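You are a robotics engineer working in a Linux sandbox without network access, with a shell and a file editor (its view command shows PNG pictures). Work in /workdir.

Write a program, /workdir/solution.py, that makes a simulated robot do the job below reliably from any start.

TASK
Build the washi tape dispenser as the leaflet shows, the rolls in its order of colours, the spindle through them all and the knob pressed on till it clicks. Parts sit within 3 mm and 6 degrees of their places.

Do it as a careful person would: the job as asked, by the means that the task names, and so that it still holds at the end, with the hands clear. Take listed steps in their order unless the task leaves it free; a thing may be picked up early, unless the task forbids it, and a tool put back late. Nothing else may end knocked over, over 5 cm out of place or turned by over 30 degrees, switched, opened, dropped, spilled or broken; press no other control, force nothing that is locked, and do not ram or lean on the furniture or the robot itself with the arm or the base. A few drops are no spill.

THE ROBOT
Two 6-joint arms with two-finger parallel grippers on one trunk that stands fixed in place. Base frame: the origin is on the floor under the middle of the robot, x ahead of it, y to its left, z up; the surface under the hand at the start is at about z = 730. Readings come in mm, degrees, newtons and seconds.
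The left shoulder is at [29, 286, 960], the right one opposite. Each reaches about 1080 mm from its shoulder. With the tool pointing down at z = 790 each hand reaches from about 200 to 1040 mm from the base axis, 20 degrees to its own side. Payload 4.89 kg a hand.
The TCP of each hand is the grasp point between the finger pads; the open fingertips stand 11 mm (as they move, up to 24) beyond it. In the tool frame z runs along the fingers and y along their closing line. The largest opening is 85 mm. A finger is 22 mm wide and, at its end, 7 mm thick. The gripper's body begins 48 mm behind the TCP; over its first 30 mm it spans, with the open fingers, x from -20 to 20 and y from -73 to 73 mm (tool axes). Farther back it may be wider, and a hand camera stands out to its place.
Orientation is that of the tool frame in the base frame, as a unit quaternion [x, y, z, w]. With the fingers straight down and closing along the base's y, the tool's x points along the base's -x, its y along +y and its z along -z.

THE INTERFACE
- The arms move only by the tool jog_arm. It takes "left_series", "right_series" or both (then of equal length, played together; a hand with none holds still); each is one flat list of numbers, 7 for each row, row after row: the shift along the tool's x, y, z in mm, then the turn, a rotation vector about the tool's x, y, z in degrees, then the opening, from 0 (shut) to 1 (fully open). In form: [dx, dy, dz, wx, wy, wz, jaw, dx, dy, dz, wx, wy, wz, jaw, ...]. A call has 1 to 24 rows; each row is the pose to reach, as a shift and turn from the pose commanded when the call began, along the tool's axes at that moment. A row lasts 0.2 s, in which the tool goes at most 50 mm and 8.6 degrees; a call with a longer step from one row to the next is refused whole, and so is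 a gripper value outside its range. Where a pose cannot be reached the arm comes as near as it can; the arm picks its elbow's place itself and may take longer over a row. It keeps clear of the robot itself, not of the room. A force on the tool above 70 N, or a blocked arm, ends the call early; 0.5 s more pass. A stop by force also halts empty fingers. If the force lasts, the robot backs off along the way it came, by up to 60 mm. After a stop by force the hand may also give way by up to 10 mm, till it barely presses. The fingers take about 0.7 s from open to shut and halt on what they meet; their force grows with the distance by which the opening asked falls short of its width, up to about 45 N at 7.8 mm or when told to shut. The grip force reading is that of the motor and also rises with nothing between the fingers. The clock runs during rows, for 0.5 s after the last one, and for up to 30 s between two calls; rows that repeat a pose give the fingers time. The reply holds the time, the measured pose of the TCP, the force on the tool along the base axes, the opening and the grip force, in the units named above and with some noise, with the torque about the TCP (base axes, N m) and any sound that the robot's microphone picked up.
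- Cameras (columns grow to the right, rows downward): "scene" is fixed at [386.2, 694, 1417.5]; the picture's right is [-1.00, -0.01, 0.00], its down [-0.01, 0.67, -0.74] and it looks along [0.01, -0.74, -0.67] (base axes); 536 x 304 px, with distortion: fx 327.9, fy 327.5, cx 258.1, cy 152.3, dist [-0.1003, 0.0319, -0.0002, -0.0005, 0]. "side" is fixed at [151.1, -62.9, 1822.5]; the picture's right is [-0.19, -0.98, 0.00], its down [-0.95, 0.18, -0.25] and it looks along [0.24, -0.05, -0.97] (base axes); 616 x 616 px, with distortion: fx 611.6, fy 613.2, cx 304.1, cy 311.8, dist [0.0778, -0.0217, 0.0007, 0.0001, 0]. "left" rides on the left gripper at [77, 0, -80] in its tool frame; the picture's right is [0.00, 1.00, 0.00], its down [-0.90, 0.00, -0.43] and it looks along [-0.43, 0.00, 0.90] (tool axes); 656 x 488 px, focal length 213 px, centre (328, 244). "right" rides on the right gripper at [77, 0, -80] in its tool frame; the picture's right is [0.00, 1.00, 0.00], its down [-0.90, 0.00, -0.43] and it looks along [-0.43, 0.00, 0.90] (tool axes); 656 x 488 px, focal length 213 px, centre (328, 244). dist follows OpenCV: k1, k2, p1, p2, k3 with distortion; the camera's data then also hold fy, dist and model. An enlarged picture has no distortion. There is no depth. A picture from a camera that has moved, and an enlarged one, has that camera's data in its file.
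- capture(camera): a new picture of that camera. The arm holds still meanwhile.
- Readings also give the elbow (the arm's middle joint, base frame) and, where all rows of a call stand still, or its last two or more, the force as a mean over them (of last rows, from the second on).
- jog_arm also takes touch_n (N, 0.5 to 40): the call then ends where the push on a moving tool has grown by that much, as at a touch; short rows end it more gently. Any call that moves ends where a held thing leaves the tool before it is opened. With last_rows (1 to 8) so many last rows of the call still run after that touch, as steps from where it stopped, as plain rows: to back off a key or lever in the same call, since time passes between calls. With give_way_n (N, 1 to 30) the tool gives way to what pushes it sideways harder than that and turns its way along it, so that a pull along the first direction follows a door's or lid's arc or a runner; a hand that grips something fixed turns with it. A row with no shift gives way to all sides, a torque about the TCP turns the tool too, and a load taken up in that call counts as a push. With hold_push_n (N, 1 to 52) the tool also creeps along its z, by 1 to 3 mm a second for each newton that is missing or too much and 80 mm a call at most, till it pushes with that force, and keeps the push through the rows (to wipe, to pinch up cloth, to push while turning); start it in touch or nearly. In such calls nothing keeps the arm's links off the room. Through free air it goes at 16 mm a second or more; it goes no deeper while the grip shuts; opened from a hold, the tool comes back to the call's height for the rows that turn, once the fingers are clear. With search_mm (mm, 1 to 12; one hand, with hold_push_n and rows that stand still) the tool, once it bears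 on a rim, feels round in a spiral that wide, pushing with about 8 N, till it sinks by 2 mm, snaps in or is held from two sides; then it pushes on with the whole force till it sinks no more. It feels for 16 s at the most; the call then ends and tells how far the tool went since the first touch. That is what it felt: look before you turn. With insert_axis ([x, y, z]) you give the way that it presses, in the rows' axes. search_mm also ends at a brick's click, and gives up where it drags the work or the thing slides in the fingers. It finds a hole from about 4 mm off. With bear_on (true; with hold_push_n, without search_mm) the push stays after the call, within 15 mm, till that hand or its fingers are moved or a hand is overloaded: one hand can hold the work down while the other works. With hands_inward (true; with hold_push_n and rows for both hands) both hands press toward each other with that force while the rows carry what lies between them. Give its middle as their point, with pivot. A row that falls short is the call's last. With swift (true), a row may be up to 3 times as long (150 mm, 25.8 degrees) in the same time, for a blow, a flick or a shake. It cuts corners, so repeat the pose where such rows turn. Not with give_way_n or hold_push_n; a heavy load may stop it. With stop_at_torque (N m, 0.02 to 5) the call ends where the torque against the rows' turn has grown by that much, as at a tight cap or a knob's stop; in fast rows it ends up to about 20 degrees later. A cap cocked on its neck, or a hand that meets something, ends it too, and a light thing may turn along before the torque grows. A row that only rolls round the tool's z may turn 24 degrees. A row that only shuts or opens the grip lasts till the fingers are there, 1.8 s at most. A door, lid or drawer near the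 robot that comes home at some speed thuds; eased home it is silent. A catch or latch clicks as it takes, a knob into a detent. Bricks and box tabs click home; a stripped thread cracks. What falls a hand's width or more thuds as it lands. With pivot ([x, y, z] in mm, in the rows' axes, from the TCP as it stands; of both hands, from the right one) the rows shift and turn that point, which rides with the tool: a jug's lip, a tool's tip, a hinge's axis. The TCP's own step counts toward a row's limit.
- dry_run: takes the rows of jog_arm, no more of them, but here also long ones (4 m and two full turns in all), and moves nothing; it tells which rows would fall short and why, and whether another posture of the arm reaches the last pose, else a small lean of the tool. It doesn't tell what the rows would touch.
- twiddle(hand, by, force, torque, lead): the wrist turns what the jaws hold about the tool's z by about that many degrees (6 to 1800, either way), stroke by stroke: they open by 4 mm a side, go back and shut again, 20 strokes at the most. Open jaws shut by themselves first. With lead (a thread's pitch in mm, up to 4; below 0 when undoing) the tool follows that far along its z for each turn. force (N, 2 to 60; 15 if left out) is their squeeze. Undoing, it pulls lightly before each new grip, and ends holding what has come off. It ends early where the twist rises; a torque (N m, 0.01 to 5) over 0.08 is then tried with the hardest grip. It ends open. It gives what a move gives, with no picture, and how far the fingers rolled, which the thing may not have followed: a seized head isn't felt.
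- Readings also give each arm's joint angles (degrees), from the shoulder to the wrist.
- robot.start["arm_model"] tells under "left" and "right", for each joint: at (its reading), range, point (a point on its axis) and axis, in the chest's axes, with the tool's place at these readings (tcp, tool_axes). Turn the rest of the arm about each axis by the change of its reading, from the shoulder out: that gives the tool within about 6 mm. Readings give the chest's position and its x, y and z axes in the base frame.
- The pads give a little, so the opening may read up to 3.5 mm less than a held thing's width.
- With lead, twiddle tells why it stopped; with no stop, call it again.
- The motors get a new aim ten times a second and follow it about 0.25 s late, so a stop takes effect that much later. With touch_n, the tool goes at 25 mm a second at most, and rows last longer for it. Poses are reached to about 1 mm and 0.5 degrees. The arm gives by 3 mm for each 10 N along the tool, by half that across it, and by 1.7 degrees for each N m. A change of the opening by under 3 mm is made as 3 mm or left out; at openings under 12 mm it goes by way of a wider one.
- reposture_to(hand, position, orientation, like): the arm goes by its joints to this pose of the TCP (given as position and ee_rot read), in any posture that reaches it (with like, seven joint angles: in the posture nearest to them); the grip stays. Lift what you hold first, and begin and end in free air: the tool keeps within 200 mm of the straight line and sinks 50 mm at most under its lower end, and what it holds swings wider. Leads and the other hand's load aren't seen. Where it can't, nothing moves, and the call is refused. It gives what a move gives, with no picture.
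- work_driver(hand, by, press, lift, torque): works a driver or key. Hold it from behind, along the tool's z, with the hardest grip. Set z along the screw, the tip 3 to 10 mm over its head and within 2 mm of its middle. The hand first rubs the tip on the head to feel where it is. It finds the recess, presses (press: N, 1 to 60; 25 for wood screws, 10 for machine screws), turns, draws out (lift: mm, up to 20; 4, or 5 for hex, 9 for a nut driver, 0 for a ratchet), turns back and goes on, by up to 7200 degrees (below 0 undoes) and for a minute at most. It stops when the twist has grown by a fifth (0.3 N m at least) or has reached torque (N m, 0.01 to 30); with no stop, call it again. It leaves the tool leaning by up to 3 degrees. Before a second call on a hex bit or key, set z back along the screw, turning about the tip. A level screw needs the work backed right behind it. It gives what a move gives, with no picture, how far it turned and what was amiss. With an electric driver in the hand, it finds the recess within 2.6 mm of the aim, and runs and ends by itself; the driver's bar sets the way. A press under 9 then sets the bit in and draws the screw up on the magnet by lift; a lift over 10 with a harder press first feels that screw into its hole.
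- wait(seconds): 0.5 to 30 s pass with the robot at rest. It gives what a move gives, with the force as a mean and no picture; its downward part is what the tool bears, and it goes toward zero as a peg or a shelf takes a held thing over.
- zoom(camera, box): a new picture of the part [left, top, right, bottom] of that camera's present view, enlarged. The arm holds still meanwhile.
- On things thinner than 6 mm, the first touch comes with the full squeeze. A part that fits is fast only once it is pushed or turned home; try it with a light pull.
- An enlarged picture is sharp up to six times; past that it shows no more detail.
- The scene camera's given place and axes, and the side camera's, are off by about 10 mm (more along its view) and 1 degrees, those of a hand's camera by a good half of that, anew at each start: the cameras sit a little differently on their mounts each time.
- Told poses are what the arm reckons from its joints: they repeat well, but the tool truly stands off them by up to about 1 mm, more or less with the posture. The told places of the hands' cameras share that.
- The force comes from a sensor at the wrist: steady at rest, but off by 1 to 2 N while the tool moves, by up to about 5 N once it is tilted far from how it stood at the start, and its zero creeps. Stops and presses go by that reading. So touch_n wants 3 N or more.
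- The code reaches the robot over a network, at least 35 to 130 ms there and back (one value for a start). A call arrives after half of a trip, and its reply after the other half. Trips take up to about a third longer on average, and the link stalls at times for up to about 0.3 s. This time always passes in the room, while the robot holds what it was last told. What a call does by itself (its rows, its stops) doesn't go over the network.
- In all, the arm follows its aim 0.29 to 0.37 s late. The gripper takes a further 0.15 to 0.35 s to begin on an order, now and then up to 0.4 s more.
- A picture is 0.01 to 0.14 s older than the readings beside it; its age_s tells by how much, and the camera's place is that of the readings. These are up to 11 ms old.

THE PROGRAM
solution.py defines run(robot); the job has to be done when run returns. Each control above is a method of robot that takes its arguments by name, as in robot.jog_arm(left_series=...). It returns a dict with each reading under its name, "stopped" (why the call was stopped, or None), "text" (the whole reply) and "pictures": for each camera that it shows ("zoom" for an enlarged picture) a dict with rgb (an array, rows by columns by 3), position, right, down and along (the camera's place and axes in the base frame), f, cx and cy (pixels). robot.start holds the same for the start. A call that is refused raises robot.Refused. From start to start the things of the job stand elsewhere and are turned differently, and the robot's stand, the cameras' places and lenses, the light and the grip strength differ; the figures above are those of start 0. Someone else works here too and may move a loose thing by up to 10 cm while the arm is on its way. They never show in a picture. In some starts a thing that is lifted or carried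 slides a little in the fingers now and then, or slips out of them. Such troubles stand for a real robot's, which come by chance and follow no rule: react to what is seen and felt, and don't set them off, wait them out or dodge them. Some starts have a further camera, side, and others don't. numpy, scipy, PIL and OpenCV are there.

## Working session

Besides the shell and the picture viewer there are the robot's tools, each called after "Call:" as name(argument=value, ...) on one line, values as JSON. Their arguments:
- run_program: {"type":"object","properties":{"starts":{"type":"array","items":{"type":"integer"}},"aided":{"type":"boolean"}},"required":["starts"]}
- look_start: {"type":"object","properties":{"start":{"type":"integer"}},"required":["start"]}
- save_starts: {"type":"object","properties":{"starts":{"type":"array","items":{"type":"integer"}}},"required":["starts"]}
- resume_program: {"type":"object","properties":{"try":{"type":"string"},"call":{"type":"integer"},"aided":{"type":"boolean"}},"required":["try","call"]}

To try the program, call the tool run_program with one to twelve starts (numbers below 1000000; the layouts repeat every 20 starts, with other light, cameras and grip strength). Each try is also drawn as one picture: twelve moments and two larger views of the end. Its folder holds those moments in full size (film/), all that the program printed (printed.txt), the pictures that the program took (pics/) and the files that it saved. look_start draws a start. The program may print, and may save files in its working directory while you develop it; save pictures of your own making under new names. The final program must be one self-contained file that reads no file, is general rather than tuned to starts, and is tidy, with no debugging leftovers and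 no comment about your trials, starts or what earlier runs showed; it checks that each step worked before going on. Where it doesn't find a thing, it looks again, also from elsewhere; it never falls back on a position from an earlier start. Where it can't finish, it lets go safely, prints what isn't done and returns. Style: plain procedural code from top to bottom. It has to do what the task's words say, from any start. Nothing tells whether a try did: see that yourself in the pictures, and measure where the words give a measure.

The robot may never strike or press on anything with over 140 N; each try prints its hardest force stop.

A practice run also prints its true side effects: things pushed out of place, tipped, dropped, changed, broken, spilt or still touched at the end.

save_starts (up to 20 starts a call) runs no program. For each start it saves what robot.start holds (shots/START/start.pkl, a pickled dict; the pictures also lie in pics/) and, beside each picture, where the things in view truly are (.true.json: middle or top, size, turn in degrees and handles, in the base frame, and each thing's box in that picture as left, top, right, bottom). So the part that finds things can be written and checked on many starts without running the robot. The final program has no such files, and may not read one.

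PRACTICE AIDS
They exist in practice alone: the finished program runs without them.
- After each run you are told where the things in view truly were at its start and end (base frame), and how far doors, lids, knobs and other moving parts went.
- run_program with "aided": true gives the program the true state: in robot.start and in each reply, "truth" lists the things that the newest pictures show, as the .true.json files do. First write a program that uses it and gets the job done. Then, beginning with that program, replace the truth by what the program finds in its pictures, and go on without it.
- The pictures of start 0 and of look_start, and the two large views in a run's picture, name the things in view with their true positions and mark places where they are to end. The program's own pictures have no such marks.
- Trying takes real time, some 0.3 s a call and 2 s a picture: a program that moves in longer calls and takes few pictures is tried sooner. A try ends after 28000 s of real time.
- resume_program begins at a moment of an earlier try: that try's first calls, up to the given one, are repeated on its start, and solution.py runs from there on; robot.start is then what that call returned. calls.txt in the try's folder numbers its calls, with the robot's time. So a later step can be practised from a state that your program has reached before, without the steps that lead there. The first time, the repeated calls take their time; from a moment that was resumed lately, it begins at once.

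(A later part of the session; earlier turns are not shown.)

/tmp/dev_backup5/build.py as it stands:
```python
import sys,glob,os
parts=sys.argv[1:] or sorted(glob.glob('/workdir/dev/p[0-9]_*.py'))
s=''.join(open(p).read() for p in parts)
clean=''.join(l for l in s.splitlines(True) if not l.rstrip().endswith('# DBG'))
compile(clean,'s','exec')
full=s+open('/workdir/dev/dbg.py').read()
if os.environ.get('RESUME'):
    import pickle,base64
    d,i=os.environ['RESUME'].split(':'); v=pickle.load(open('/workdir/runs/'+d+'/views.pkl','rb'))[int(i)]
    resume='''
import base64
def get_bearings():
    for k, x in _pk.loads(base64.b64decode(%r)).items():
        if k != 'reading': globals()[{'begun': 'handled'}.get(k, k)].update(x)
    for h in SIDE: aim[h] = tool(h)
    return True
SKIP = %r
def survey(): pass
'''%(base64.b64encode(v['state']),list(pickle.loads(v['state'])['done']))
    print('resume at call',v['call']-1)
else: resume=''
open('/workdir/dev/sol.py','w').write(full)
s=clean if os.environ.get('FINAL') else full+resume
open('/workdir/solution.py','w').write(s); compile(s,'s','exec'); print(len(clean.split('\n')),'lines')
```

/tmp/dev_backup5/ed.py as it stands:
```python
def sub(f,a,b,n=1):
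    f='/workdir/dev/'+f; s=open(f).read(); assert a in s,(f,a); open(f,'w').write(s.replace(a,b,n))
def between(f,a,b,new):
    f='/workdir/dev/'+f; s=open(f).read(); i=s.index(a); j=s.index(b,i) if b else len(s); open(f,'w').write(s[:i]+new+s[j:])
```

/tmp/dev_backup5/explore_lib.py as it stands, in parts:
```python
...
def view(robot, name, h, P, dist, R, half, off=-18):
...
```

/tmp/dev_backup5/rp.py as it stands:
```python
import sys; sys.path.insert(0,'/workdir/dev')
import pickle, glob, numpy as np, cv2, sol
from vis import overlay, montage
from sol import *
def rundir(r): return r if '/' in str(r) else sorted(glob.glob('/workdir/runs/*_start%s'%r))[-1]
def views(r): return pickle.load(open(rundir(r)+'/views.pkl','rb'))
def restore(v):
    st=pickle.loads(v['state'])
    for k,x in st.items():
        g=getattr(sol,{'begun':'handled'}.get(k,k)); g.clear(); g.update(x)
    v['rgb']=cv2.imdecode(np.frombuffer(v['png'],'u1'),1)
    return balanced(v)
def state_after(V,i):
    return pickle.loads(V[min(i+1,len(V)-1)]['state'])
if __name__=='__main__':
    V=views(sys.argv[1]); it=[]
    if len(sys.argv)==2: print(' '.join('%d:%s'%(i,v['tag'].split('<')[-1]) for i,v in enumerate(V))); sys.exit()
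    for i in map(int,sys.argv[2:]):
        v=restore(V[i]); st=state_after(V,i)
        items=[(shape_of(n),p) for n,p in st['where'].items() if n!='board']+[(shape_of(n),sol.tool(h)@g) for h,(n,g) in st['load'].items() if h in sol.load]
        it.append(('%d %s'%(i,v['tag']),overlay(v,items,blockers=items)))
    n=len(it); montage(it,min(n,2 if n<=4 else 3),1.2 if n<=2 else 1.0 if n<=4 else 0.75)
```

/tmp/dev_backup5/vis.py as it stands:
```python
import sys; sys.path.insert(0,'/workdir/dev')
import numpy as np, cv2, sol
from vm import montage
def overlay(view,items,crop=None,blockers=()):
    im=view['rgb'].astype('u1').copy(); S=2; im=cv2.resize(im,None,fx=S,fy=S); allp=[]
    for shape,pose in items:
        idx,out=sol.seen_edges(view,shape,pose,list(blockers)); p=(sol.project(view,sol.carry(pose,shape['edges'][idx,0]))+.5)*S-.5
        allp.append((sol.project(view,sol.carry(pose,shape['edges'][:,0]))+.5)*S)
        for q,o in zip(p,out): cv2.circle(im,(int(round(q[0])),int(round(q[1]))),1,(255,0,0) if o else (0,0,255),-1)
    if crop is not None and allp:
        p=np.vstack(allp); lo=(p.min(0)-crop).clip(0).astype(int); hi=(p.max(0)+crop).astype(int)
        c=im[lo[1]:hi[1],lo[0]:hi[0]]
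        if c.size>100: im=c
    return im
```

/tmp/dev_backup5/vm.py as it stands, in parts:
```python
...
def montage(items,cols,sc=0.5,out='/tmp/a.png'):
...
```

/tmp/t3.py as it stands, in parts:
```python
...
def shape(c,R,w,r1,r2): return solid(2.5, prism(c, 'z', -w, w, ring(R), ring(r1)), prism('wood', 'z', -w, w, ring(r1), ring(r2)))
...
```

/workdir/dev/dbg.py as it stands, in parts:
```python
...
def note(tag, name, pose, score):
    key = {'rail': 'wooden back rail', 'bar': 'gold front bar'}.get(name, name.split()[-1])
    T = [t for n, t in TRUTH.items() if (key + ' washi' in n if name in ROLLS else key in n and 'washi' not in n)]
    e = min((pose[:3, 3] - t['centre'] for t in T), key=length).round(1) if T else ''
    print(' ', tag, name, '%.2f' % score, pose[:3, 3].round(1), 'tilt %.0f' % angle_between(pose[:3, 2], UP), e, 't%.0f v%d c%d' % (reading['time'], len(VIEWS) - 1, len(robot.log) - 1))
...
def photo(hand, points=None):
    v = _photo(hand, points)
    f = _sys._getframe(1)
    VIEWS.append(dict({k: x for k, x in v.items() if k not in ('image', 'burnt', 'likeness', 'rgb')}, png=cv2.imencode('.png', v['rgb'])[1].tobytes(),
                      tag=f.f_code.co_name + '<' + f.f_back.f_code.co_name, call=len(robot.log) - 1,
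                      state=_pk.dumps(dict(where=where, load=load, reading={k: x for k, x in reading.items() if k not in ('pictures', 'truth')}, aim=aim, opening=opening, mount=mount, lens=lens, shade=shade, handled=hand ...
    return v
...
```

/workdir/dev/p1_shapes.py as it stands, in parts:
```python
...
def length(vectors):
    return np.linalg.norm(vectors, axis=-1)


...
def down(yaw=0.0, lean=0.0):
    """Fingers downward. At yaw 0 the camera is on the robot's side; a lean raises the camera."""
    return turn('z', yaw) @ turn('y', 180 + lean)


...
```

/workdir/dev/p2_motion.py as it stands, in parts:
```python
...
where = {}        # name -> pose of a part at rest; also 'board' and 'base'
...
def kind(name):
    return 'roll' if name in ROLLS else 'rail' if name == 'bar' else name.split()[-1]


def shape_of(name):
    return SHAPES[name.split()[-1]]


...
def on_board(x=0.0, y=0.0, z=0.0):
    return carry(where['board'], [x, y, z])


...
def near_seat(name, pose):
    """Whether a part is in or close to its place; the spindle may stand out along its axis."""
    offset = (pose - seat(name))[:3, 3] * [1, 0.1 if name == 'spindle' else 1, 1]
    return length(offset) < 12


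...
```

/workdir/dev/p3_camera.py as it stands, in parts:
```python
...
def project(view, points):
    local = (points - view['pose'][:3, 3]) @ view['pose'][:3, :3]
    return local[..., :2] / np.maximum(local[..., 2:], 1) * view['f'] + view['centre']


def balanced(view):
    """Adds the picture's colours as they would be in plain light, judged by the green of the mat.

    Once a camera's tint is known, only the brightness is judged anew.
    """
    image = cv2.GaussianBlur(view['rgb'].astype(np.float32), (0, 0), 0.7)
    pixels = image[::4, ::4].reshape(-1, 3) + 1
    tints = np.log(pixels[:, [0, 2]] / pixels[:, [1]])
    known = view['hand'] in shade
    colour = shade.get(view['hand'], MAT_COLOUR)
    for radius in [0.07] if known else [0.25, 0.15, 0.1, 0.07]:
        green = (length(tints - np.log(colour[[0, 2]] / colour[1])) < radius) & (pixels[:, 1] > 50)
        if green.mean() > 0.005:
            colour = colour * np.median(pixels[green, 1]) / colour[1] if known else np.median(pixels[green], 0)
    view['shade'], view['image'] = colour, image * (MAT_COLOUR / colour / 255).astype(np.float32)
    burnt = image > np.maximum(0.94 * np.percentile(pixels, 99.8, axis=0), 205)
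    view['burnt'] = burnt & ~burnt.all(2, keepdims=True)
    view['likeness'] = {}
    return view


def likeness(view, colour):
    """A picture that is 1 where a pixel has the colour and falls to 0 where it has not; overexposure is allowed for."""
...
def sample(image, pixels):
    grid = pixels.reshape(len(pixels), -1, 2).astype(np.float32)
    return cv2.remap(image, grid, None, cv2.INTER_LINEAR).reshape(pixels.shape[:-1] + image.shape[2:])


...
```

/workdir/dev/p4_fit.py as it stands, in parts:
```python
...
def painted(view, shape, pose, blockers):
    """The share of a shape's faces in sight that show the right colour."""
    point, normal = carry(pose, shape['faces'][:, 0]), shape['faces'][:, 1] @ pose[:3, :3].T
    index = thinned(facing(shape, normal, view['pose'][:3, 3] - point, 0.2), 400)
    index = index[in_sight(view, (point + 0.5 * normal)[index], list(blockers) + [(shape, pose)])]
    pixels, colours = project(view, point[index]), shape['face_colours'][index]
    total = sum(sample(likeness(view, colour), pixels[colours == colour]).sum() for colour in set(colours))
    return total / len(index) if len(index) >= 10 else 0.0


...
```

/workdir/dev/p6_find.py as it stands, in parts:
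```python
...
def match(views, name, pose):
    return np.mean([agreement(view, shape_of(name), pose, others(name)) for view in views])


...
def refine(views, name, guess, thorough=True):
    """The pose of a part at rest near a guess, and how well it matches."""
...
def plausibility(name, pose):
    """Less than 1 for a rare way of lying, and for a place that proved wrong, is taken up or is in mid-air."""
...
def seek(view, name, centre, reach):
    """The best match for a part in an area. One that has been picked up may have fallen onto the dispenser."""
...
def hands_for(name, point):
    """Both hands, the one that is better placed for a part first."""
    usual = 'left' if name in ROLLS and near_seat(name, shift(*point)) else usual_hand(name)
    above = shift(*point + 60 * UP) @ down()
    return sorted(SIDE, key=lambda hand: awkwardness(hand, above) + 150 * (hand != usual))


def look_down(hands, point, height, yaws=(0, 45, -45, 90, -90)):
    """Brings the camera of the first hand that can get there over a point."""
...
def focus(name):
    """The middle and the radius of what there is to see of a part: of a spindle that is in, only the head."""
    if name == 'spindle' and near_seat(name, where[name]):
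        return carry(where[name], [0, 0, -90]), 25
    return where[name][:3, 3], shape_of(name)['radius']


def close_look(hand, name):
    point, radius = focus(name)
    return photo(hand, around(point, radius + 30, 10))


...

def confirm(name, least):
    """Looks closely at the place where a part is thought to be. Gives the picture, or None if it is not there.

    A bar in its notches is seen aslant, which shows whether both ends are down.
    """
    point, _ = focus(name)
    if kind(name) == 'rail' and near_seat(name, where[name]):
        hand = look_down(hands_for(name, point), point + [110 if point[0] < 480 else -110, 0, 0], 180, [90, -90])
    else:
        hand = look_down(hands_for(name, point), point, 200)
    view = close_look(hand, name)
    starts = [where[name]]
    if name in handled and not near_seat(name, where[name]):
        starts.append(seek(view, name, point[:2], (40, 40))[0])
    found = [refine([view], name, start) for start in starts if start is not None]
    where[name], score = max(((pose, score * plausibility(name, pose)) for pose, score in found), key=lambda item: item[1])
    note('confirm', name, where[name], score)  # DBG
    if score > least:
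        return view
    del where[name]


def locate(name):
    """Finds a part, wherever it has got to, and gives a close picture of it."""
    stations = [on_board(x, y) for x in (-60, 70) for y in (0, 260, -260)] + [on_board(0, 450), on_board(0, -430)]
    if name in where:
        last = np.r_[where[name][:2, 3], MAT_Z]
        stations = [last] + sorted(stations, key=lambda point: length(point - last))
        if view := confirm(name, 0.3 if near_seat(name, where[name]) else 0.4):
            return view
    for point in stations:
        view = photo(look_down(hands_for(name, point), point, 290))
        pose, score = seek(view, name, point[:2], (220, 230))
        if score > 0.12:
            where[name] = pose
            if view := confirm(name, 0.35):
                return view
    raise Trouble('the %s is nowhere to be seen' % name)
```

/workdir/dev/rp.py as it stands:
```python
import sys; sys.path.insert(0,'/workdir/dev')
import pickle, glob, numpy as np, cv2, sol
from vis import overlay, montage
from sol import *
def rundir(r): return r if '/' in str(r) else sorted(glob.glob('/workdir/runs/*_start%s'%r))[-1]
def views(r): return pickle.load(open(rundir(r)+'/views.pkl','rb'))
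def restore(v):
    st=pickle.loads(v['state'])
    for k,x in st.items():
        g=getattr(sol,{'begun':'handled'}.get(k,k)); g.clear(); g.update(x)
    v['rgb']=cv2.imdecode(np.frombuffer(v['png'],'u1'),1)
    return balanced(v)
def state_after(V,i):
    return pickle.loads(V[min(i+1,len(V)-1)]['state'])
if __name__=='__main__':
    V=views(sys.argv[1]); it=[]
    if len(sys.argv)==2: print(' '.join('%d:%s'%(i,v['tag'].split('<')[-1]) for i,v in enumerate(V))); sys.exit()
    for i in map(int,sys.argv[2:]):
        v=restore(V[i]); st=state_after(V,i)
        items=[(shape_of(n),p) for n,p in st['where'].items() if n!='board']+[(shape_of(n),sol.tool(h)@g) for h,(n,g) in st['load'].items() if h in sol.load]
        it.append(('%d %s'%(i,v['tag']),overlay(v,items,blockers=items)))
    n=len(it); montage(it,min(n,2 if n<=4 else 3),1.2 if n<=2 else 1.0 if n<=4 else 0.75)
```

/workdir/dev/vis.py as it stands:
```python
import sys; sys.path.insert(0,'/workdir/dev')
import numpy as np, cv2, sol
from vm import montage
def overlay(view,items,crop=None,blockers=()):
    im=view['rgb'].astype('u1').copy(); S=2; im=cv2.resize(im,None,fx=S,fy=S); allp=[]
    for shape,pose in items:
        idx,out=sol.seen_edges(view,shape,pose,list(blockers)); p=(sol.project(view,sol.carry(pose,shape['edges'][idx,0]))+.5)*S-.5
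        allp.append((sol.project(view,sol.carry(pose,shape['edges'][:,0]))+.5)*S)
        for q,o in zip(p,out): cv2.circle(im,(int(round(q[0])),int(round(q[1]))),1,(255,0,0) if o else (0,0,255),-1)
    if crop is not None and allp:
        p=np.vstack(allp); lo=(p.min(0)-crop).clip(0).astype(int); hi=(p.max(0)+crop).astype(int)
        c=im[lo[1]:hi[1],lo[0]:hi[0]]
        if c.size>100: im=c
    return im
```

```bash
cd /workdir; cat > /tmp/t.py <<'E'
import sys,time,re,glob; sys.path.insert(0,'/workdir/dev')
from rp import *
it=[]
for d in sorted(glob.glob('/workdir/runs/01[89]*')+glob.glob('/workdir/runs/02*')):
    L=[l for l in open(d+'/trace.txt') if re.match(r'  (hover|confirm) bar',l)][:2]
    V=None
    for l in L:
        if float(l.split()[2])<0.62 and len(it)<12:
            V=V or views(d); i=int(re.search(r' v(\d+)',l).group(1)); v=restore(V[i]); st=state_after(V,i)
            p=st['where'].get('bar',sol.where.get('bar'))
            print(d[-12:],l.strip()[:90])
            it.append((d[-12:]+l[:18],overlay(v,[(shape_of('bar'),p)],blockers=[])))
montage(it,4,0.6)
E
python3 /tmp/t.py
```

```text
/018_start13 hover bar 0.58 [805.2 174.7 751.5] tilt 6 [ 0.2 -0.3  0.5] t766 v99 c546
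/018_start18 confirm bar 0.56 [523.6 255.5 744. ] tilt 0 [ 0.6 -0.5  0. ] t706 v84 c494
/020_start31 confirm bar 0.60 [317.8 110.9 738.3] tilt 3  t796 v85 c508
/020_start39 hover bar 0.58 [762.1 234.6 750.7] tilt 6  t753 v86 c505
/021_start13 confirm bar 0.61 [805.8 174.4 748.8] tilt 7 [ 0.8 -0.6 -2.2] t777 v91 c521
/021_start13 hover bar 0.59 [805.8 174.6 748.9] tilt 7 [ 0.8 -0.4 -2.1] t779 v92 c524
s/021_start3 confirm bar 0.41 [398.1 205.6 744. ] tilt 0 [ 55.1 -18.4  -0. ] t912 v106 c615
s/021_start3 hover bar 0.42 [398.6 205.4 744. ] tilt 0 [ 55.6 -18.6  -0. ] t915 v107 c618
s/021_start4 confirm bar 0.56 [523.3 219.7 743.9] tilt 0 [-0.7  0.7 -0.1] t853 v91 c560
s/021_start4 hover bar 0.36 [523.3 219.7 743.8] tilt 0 [-0.7  0.7 -0.2] t855 v92 c563
```

View /tmp/a.png

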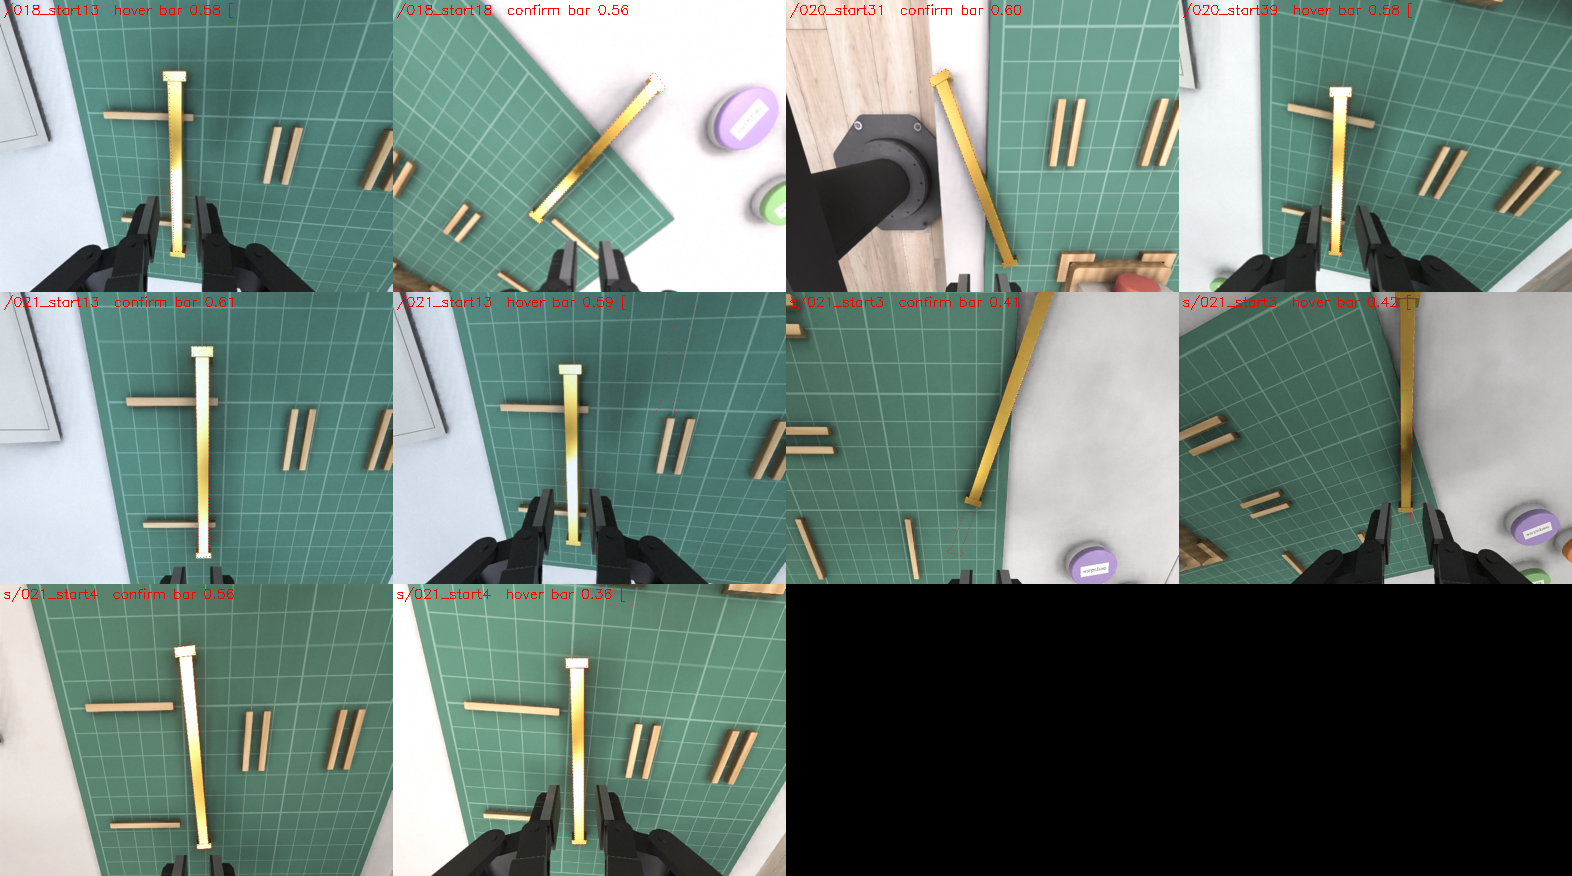

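```bash
cd /workdir; cat > /tmp/x.py <<'E'
from ed import *
sub('p3_camera.py',"""    view['likeness'] = {}
""","""    view['glare'] = cv2.morphologyEx(np.float32(burnt[..., :2].all(2)), cv2.MORPH_TOPHAT, np.ones((int(view['f'] / 5),) * 2))
    view['likeness'] = {}
""")
sub('p4_fit.py','''    """The share of a shape's faces in sight that show the right colour."""''','''    """The share of a shape's faces in sight that show the right colour. On the shiny bar a streak of glare counts too."""''')
sub('p4_fit.py','''    pixels, colours = project(view, point[index]), shape['face_colours'][index]
    total = sum(sample(likeness(view, colour), pixels[colours == colour]).sum() for colour in set(colours))
    return total / len(index) if len(index) >= 10 else 0.0
''','''    if len(index) < 10:
        return 0.0
    pixels, colours = project(view, point[index]), shape['face_colours'][index]
    shown = sum(sample(likeness(view, colour), pixels) * (colours == colour) for colour in set(colours))
    return np.maximum(shown, 0.85 * (colours == 'gold') * sample(view['glare'], pixels)).mean()
''')
between('p6_find.py','def confirm(','def locate(','''def inspect(name):
    """A close picture of where a part is thought to be. A bar in its notches is seen aslant, to show if it is down."""
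    point, _ = focus(name)
    if kind(name) == 'rail' and near_seat(name, where[name]):
        hand = look_down(hands_for(name, point), point + [110 if point[0] < 480 else -110, 0, 0], 180, [90, -90])
    else:
        hand = look_down(hands_for(name, point), point, 200)
    return close_look(hand, name)


def confirm(name, least):
    """Measures a part where it is thought to be, or near there. Gives the picture, or None if it is not there."""
    for _ in range(3):
        view, (point, radius) = inspect(name), focus(name)
        found = [refine([view], name, where[name])]
        if not near_seat(name, where[name]) and (name in handled or found[0][1] < 0.7):
            nearby, _ = seek(view, name, point[:2], [max(40, radius)] * 2)
            found += [] if nearby is None else [refine([view], name, nearby)]
        where[name], score = max(((pose, score * plausibility(name, pose)) for pose, score in found), key=lambda item: item[1])
        note('confirm', name, where[name], score)  # DBG
        if score < 0.2 or length(focus(name)[0] - point) < 25:
            break
    if score > least:
        return view
    del where[name]


''')
sub('dbg.py',"('image', 'burnt',","('image', 'glare', 'burnt',")
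E
cd dev; PYTHONPATH=. python3 /tmp/x.py && cd .. && python3 dev/build.py && cat > /tmp/t.py <<'E'
import sys,time,re,glob; sys.path.insert(0,'/workdir/dev')
from rp import *
for d in sorted(glob.glob('/workdir/runs/01[89]*')+glob.glob('/workdir/runs/02*')):
    L=[l for l in open(d+'/trace.txt') if re.match(r'  (hover|confirm) bar',l)][:2]
    V=None
    for l in L:
        if float(l.split()[2])<0.7:
            V=V or views(d); i=int(re.search(r' v(\d+)',l).group(1)); t=time.time(); v=restore(V[i]); t=time.time()-t
            p,s=refine([v],'bar',sol.where['bar'])
            t1=time.time(); q,s2=seek(v,'bar',p[:2,3],[88,88]); t1=time.time()-t1
            print(d[-12:],l.strip()[:60],'->',round(s,2),p[:3,3].round(1),'seek',round(s2,2),None if q is None else q[:3,3].round(1),'%.2f %.2f'%(t,t1))
V=views('/workdir/runs/021_start3'); v=restore(V[10]); print(seek(v,'bar',on_board(20,270)[:2],(220,230)))
E
python3 /tmp/t.py
```

```text
1638 lines
/018_start13 confirm bar 0.62 [805.2 173.4 745.6] tilt 8 [ 0.2 -1.6 -5.4] -> 0.86 [805.2 173.4 745.6] seek 0.86 [804.4 172.9 744. ] 0.05 0.32
/018_start13 hover bar 0.58 [805.2 174.7 751.5] tilt 6 [ 0.2 -0.3  0.5] t -> 0.86 [806.5 174.5 745.6] seek 0.82 [805.8 180.9 746.2] 0.04 0.31
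/018_start18 confirm bar 0.56 [523.6 255.5 744. ] tilt 0 [ 0.6 -0.5  0. ] -> 0.72 [523.6 255.5 744. ] seek 0.72 [523.6 255.5 744. ] 0.03 0.31
/018_start18 hover bar 0.65 [523.4 255.6 744.2] tilt 0 [ 0.4 -0.4  0.2] t -> 0.66 [523.3 255.6 744.1] seek 0.66 [523.3 255.5 744. ] 0.03 0.32
/020_start30 confirm bar 0.68 [454.8 277.4 745.5] tilt 5  t716 v83 c494 -> 0.87 [454.8 277.3 745.7] seek 0.89 [454.3 279.1 744. ] 0.03 0.30
/020_start31 confirm bar 0.60 [317.8 110.9 738.3] tilt 3  t796 v85 c508 -> 0.6 [317.7 111.6 742.3] seek 0.61 [319.3 107.4 742.5] 0.03 0.32
/020_start39 confirm bar 0.67 [762.2 234.6 750.7] tilt 6  t751 v85 c502 -> 0.86 [762.2 234.6 750.7] seek 0.85 [761.7 232.7 748.5] 0.03 0.32
/020_start39 hover bar 0.58 [762.1 234.6 750.7] tilt 6  t753 v86 c505 -> 0.86 [761.8 235.2 750.8] seek 0.68 [759.7 245.7 747.6] 0.03 0.32
/021_start13 confirm bar 0.61 [805.8 174.4 748.8] tilt 7 [ 0.8 -0.6 -2.2] -> 0.84 [805.8 174.4 748.8] seek 0.87 [805.  173.1 744. ] 0.03 0.30
/021_start13 hover bar 0.59 [805.8 174.6 748.9] tilt 7 [ 0.8 -0.4 -2.1] t -> 0.88 [805.8 174.7 748.9] seek 0.83 [805.5 176.3 747.1] 0.03 0.33
s/021_start3 confirm bar 0.41 [398.1 205.6 744. ] tilt 0 [ 55.1 -18.4  -0 -> 0.41 [398.1 205.6 744. ] seek 0.96 [343.5 224.5 744. ] 0.03 0.31
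s/021_start3 hover bar 0.42 [398.6 205.4 744. ] tilt 0 [ 55.6 -18.6  -0.  -> 0.41 [398.1 205.5 744. ] seek 0.91 [344.5 224.1 744. ] 0.03 0.32
s/021_start4 confirm bar 0.56 [523.3 219.7 743.9] tilt 0 [-0.7  0.7 -0.1] -> 0.9 [523.3 219.7 743.9] seek 0.89 [523.3 219.7 744. ] 0.03 0.31
s/021_start4 hover bar 0.36 [523.3 219.7 743.8] tilt 0 [-0.7  0.7 -0.2] t -> 0.8 [523.4 219.7 743.8] seek 0.8 [523.4 219.7 743.9] 0.04 0.33
(array([[  0.28533522,  -0.95842778,   0.00009396, 342.61055974],
       [  0.95842778,   0.28533522,  -0.0000344 , 221.99430773],
       [  0.00000616,   0.00009987,   0.99999999, 743.98368681],
       [  0.        ,   0.        ,   0.        ,   1.        ]]), np.float64(0.4547577644159446))
```

```bash
cd /workdir; RESUME=021_start2:81,021_start10:84,021_start3:109 python3 dev/build.py
```

```text
021_start2 resume at call 497
021_start10 resume at call 514
021_start3 resume at call 631
1638 lines
```

Call:
resume_program(try="021_start2", call=497, aided=true)

```text
start 2: the program ran to its end; ended at 839 s after 64 calls; force stops 0; side effects: none; picture: runs/022_start2/film.png
truly, at the start (base frame, mm): white cheek middle [520.0, 250.0, 766.0], turned 0.0 degrees; white cheek middle [440.0, 250.0, 766.0], turned 0.0 degrees; pink washi roll middle [404.0, -18.0, 745.0], turned 49.0 degrees; orange washi roll middle [626.0, -362.0, 745.0], turned -39.0 degrees; yellow washi roll middle [541.0, -180.0, 745.0], turned -130.0 degrees; green washi roll middle [537.0, -115.0, 745.0], turned 2.0 degrees; teal washi roll middle [572.0, -286.0, 745.0], turned -99.0 degrees; blue washi roll middle [662.0, -104.0, 745.0], turned 2.0 degrees; purple washi roll middle [364.0, -160.0, 743.0], turned -151.0 degrees; wooden spindle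 middle [645.0, 34.0, 756.0], turned -88.0 degrees; gold front bar middle [544.0, 443.0, 739.0], turned 177.0 degrees; wooden back rail middle [669.0, 368.0, 748.0], turned -96.0 degrees; red end knob middle [395.0, 354.0, 746.0], turned 23.0 degrees; red ribbon reel middle [650.0, -470.0, 739.0], turned -90.0 degrees; dispenser base middle [515.0, 30.0, 752.0], turned -90.0 degrees; green project board middle [535.0, 30.0, 738.0], turned -90.0 degrees
truly, at the end (base frame, mm): white cheek middle [515.0, -46.0, 774.0], turned 90.0 degrees; white cheek middle [515.0, 107.0, 774.0], turned 90.0 degrees; pink washi roll middle [515.0, 89.0, 779.0], turned 0.0 degrees; orange washi roll middle [515.0, 70.0, 779.0], turned 0.0 degrees; yellow washi roll middle [515.0, 50.0, 779.0], turned 180.0 degrees; green washi roll middle [515.0, 30.0, 779.0], turned 0.0 degrees; teal washi roll middle [515.0, 11.0, 779.0], turned 180.0 degrees; blue washi roll middle [515.0, -8.0, 779.0], turned 0.0 degrees; purple washi roll middle [515.0, -27.0, 779.0], turned 180.0 degrees; wooden spindle middle [515.0, 27.0, 779.0], turned 180.0 degrees; gold front bar middle [482.0, 30.0, 792.0], turned 90.0 degrees; wooden back rail middle [548.0, 29.0, 792.0], turned -90.0 degrees; red end knob middle [515.0, 119.0, 779.0], turned 0.0 degrees; shut purple tin middle [650.0, 530.0, 740.0], turned -78.0 degrees; red ribbon reel middle [650.0, -470.0, 739.0], turned -90.0 degrees; white ribbon reel middle [702.0, -532.0, 739.0], turned -90.0 degrees
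765 s: the bar is no longer where it was
778 s: the bar is no longer where it was
802 s: the fingers did not get hold of the bar
The dispenser is built.
end 839.1
```

Call:
resume_program(try="021_start10", call=514, aided=true)

```text
start 10: the program ran to its end; ended at 783 s after 28 calls; force stops 0; side effects: none; picture: runs/023_start10/film.png
truly, at the start (base frame, mm): white cheek middle [370.0, 250.0, 766.0], turned 0.0 degrees; white cheek middle [290.0, 250.0, 766.0], turned 0.0 degrees; pink washi roll middle [219.0, -230.0, 744.0], turned 98.0 degrees; orange washi roll middle [509.0, -311.0, 745.0], turned 81.0 degrees; yellow washi roll middle [239.0, -360.0, 745.0], turned 58.0 degrees; green washi roll middle [370.0, -320.0, 745.0], turned -17.0 degrees; teal washi roll middle [522.0, -113.0, 745.0], turned -24.0 degrees; blue washi roll middle [459.0, -157.0, 745.0], turned -94.0 degrees; purple washi roll middle [366.0, -240.0, 745.0], turned 77.0 degrees; wooden spindle middle [495.0, 34.0, 756.0], turned -85.0 degrees; gold front bar middle [455.0, 275.0, 751.0], turned -90.0 degrees; wooden back rail middle [334.0, 417.0, 744.0], turned 63.0 degrees; red end knob middle [450.0, 414.0, 746.0], turned 18.0 degrees; dispenser leaflet middle [700.0, 54.0, 863.0], turned -83.0 degrees; shut green tin middle [607.0, 525.0, 740.0], turned -85.0 degrees; shut purple tin middle [500.0, 530.0, 740.0], turned -78.0 degrees
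truly, at the end (base frame, mm): white cheek middle [365.0, -46.0, 774.0], turned 90.0 degrees; white cheek middle [365.0, 106.0, 774.0], turned 90.0 degrees; pink washi roll middle [365.0, 88.0, 779.0], turned 0.0 degrees; orange washi roll middle [365.0, 69.0, 779.0], turned 0.0 degrees; yellow washi roll middle [365.0, 50.0, 779.0], turned 0.0 degrees; green washi roll middle [365.0, 30.0, 779.0], turned 0.0 degrees; teal washi roll middle [365.0, 11.0, 779.0], turned 0.0 degrees; blue washi roll middle [365.0, -9.0, 779.0], turned 180.0 degrees; purple washi roll middle [365.0, -29.0, 779.0], turned 0.0 degrees; wooden spindle middle [365.0, 26.0, 779.0], turned 180.0 degrees; gold front bar middle [332.0, 30.0, 792.0], turned -90.0 degrees; wooden back rail middle [397.0, 30.0, 792.0], turned -90.0 degrees; red end knob middle [365.0, 118.0, 779.0], turned 0.0 degrees; shut purple tin middle [500.0, 530.0, 740.0], turned -78.0 degrees; red ribbon reel middle [500.0, -470.0, 739.0], turned -90.0 degrees; blue ribbon reel middle [595.0, -465.0, 739.0], turned -90.0 degrees
The dispenser is built.
end 782.8
```

Call:
resume_program(try="021_start3", call=631, aided=true)

```text
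start 3: the program ran to its end; ended at 1025 s after 65 calls; force stops 0; side effects: none; picture: runs/024_start3/film.png
truly, at the start (base frame, mm): white cheek middle [370.0, 50.0, 766.0], turned 0.0 degrees; white cheek middle [290.0, 50.0, 766.0], turned 0.0 degrees; pink washi roll middle [232.0, -513.0, 745.0], turned -144.0 degrees; orange washi roll middle [229.0, -31.0, 745.0], turned 47.0 degrees; yellow washi roll middle [522.0, -324.0, 745.0], turned 173.0 degrees; green washi roll middle [308.0, -358.0, 745.0], turned -166.0 degrees; teal washi roll middle [318.0, -581.0, 743.0], turned -13.0 degrees; blue washi roll middle [425.0, -496.0, 745.0], turned 99.0 degrees; purple washi roll middle [255.0, -228.0, 745.0], turned -125.0 degrees; wooden spindle middle [495.0, -166.0, 756.0], turned -87.0 degrees; gold front bar middle [343.0, 224.0, 744.0], turned -19.0 degrees; wooden back rail middle [517.0, 161.0, 744.0], turned 110.0 degrees; red end knob middle [241.0, -109.0, 746.0], turned 92.0 degrees; red ribbon reel middle [500.0, -670.0, 739.0], turned -90.0 degrees; blue ribbon reel middle [595.0, -665.0, 739.0], turned -90.0 degrees; white ribbon reel middle [552.0, -732.0, 739.0], turned -90.0 degrees
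truly, at the end (base frame, mm): white cheek middle [365.0, -246.0, 774.0], turned -90.0 degrees; white cheek middle [366.0, -93.0, 774.0], turned 90.0 degrees; pink washi roll middle [366.0, -111.0, 779.0], turned -180.0 degrees; orange washi roll middle [366.0, -131.0, 779.0], turned 0.0 degrees; yellow washi roll middle [366.0, -150.0, 779.0], turned 180.0 degrees; green washi roll middle [366.0, -169.0, 779.0], turned -180.0 degrees; teal washi roll middle [366.0, -189.0, 779.0], turned 0.0 degrees; blue washi roll middle [366.0, -208.0, 779.0], turned -180.0 degrees; purple washi roll middle [366.0, -227.0, 779.0], turned 180.0 degrees; wooden spindle middle [365.0, -172.0, 779.0], turned 0.0 degrees; gold front bar middle [333.0, -170.0, 792.0], turned -90.0 degrees; wooden back rail middle [398.0, -169.0, 792.0], turned -90.0 degrees; red end knob middle [366.0, -80.0, 779.0], turned 180.0 degrees; shut purple tin middle [500.0, 330.0, 740.0], turned -78.0 degrees; red ribbon reel middle [500.0, -670.0, 739.0], turned -90.0 degrees; blue ribbon reel middle [595.0, -665.0, 739.0], turned -90.0 degrees
945 s: the bar is no longer where it was
958 s: the bar is no longer where it was
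The dispenser is built.
end 1025.2
```

```bash
cd /workdir; for d in 022_start2 023_start10 024_start3; do echo == $d; cut -c1-170 runs/$d/trace.txt; done
```

```text
== 022_start2
  confirm bar 0.74 [543.6 443.1 739.7] tilt 59 [-0.4  0.1  0.7] t760 v0 c3
  hover bar 0.37 [544.1 442.6 742.1] tilt 62 [ 0.1 -0.4  3.1] t765 v1 c6
765 s: the bar is no longer where it was
  confirm bar 0.37 [592.6 441.3 739.3] tilt 27 [48.6 -1.7  0.3] t768 v2 c9
  confirm bar 0.53 [507.3 445.4 739.1] tilt 27 [-36.7   2.4   0.1] t771 v3 c12
  confirm bar 0.53 [593.5 440.8 739.1] tilt 26 [49.5 -2.2  0.1] t774 v4 c15
  hover bar 0.21 [593.5 440.7 739.1] tilt 26 [49.5 -2.3  0.1] t778 v5 c18
778 s: the bar is no longer where it was
  confirm bar 0.54 [510.  445.2 738.8] tilt 27 [-34.    2.2  -0.2] t780 v6 c21
  confirm bar 0.43 [542.  443.6 739.4] tilt 27 [-2.   0.6  0.4] t784 v7 c24
  confirm bar 0.42 [544.3 443.7 739.4] tilt 27 [0.3 0.7 0.4] t787 v8 c27
  hover bar 0.85 [543.9 449.1 740.3] tilt 20 [-0.1  6.1  1.3] t790 v9 c30
802 s: the fingers did not get hold of the bar
  confirm bar 0.65 [544.5 453.4 735.8] tilt 0 [-0.5  0.4 -0.2] t804 v10 c39
  seated? bar [[142.7, 495.6, -56.9], [-16.4, 352.1, -56.6]] [ 0.1  0.1 84.1]
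  hover bar 0.87 [544.4 453.3 735.5] tilt 0 [-0.6  0.3 -0.5] t807 v11 c42
  took bar left 10.0 [-0.2 -0.  -0.4  0.1 -0.1 -0.2] tilt 0
  bar width 10.0
  held bar 0.94 [-0.  -1.3 -0.1] [-0.1 -0.1 21.7] [-0.2  0.  21.1]
  base [-0.5  0.2  0.  -0.  -0.  -0.1] 0.59
  lower bar 0 [ 0.3 -0.  -0.7] [1.1 0.1 0.2]
  confirm bar 0.93 [481.1  30.2 791.5] tilt 0 [-0.9  0.2 -0.5] t832 v13 c59
  seated? bar [[0.1, -0.4, -0.6], [0.1, -0.4, -0.5]] [ 0.1 -0.3  0. ]
  review {'spindle': 0.69, 'knob': 0.99, 'rail': 1.0, 'bar': 1.0}
The dispenser is built.
end 839.1
== 023_start10
  confirm bar 0.94 [330.3  30.2 795.2] tilt 1 [-0.7  2.2 -0.8] t752 v0 c3
  seated? bar [[1.1, -0.5, 1.5], [-3.2, -0.6, 4.8]] [ 1.2 -0.2  1.6]
  hover bar 0.88 [331.   28.7 796.2] tilt 3 [-0.   0.7  0.2] t755 v1 c6
  took bar left 10.0 [-0.1  0.3  0.4  0.   0.2  0.1] tilt 3
  bar width 10.0
  held bar 0.91 [ 0.  -0.9 -0. ] [ 0.4  0.4 22.8] [-0.1 -0.  21.9]
  base [ 0.   0.9  0.  -0.   0.  -0.2] 0.64
  lower bar 0 [-0.1 -0.3 -0.5] [-0.7  0.7  1.4]
  confirm bar 0.93 [331.   30.2 791.5] tilt 0 [-1.   0.2 -0.5] t777 v3 c23
  seated? bar [[0.1, -0.9, -0.1], [-0.9, -0.9, -1.0]] [-0.3  0.1  0.3]
  review {'spindle': 0.61, 'knob': 0.94, 'rail': 0.99, 'bar': 1.0}
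The dispenser is built.
end 782.8
== 024_start3
  confirm bar 0.78 [ 332.1 -106.9  798. ] tilt 0 [-0.9  7.1 11. ] t936 v0 c3
  confirm bar 0.63 [332.1 -96.4 799.8] tilt 2 [-0.9 17.6 12.8] t939 v1 c6
  seated? bar [[-6.0, 72.8, 10.4], [4.5, 72.3, 5.3]] [-1.8 -0.7 -3.8]
  hover bar 0.18 [332.1 -96.5 799.9] tilt 2 [-0.9 17.5 12.9] t945 v2 c9
945 s: the bar is no longer where it was
  confirm bar 0.60 [ 341.6 -102.7  747.1] tilt 27 [  8.6  11.3 -39.9] t949 v3 c12
  confirm bar 0.63 [340.1 -95.1 750.4] tilt 32 [  7.1  18.9 -36.6] t952 v4 c15
  seated? bar [[4.3, 74.0, -45.4], [10.2, 73.7, -37.8]] [  2.1 -31.8  -2.8]
  hover bar 0.07 [340.3 -96.1 750.4] tilt 32 [  7.3  21.9 -42.6] t958 v5 c18
958 s: the bar is no longer where it was
  confirm bar 0.48 [ 330.8 -134.   798.5] tilt 1 [ -2.2 -15.   12.5] t962 v6 c21
  confirm bar 0.61 [ 331.  -123.6  798. ] tilt 0 [-2.  -4.6 12. ] t966 v7 c24
  seated? bar [[-6.6, 45.5, 6.0], [2.8, 45.2, 6.0]] [ 0.  -0.  -3.4]
  hover bar 0.53 [ 332.2 -122.   796.9] tilt 7 [-0.8 -3.  10.9] t972 v8 c27
  took bar left 9.9 [-0.2  0.3 -0.1  0.1 -0.1  0.1] tilt 7
  bar width 9.9
  confirm bar 0.95 [385.4 130.1 743.8] tilt 0 [ 0.4  0.1 -0.2] t993 v9 c40
  seated? bar [[109.0, 322.4, -48.3], [-4.0, 275.8, -48.1]] [ 0.1  0.  44.9]
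  hover bar 0.94 [385.2 130.1 743.8] tilt 0 [ 0.2  0.1 -0.2] t996 v10 c43
  took bar left 9.9 [ 0.2 -0.  -0.2 -0.1  0.   0.2] tilt 0
  bar width 9.9
  held bar 0.91 [-0.  -0.6  0.2] [ 0.3 -0.2 22.9] [ 0.2  0.  21.3]
  base [ 0.1  1.1 -0.  -0.   0.  -0.1] 0.76
  lower bar 0 [-0.2 -0.4 -1.6] [-1.2  0.4  0.2]
  confirm bar 0.89 [ 333.  -169.   790.5] tilt 0 [-0.   1.  -1.5] t1019 v12 c60
  seated? bar [[-0.1, -0.2, -1.1], [-0.2, -0.2, -1.9]] [-0.3 -0.1  0. ]
  review {'spindle': 0.62, 'knob': 0.88, 'rail': 0.83, 'bar': 0.99}
The dispenser is built.
end 1025.2
```

```bash
cd /workdir; python3 dev/build.py; python3 dev/rp.py /workdir/runs/022_start2 0 1 2 3 8 9; cp /tmp/a.png /tmp/b.png; python3 dev/rp.py /workdir/runs/024_start3 0 1 2 3 7 8
```

```text
1638 lines
```

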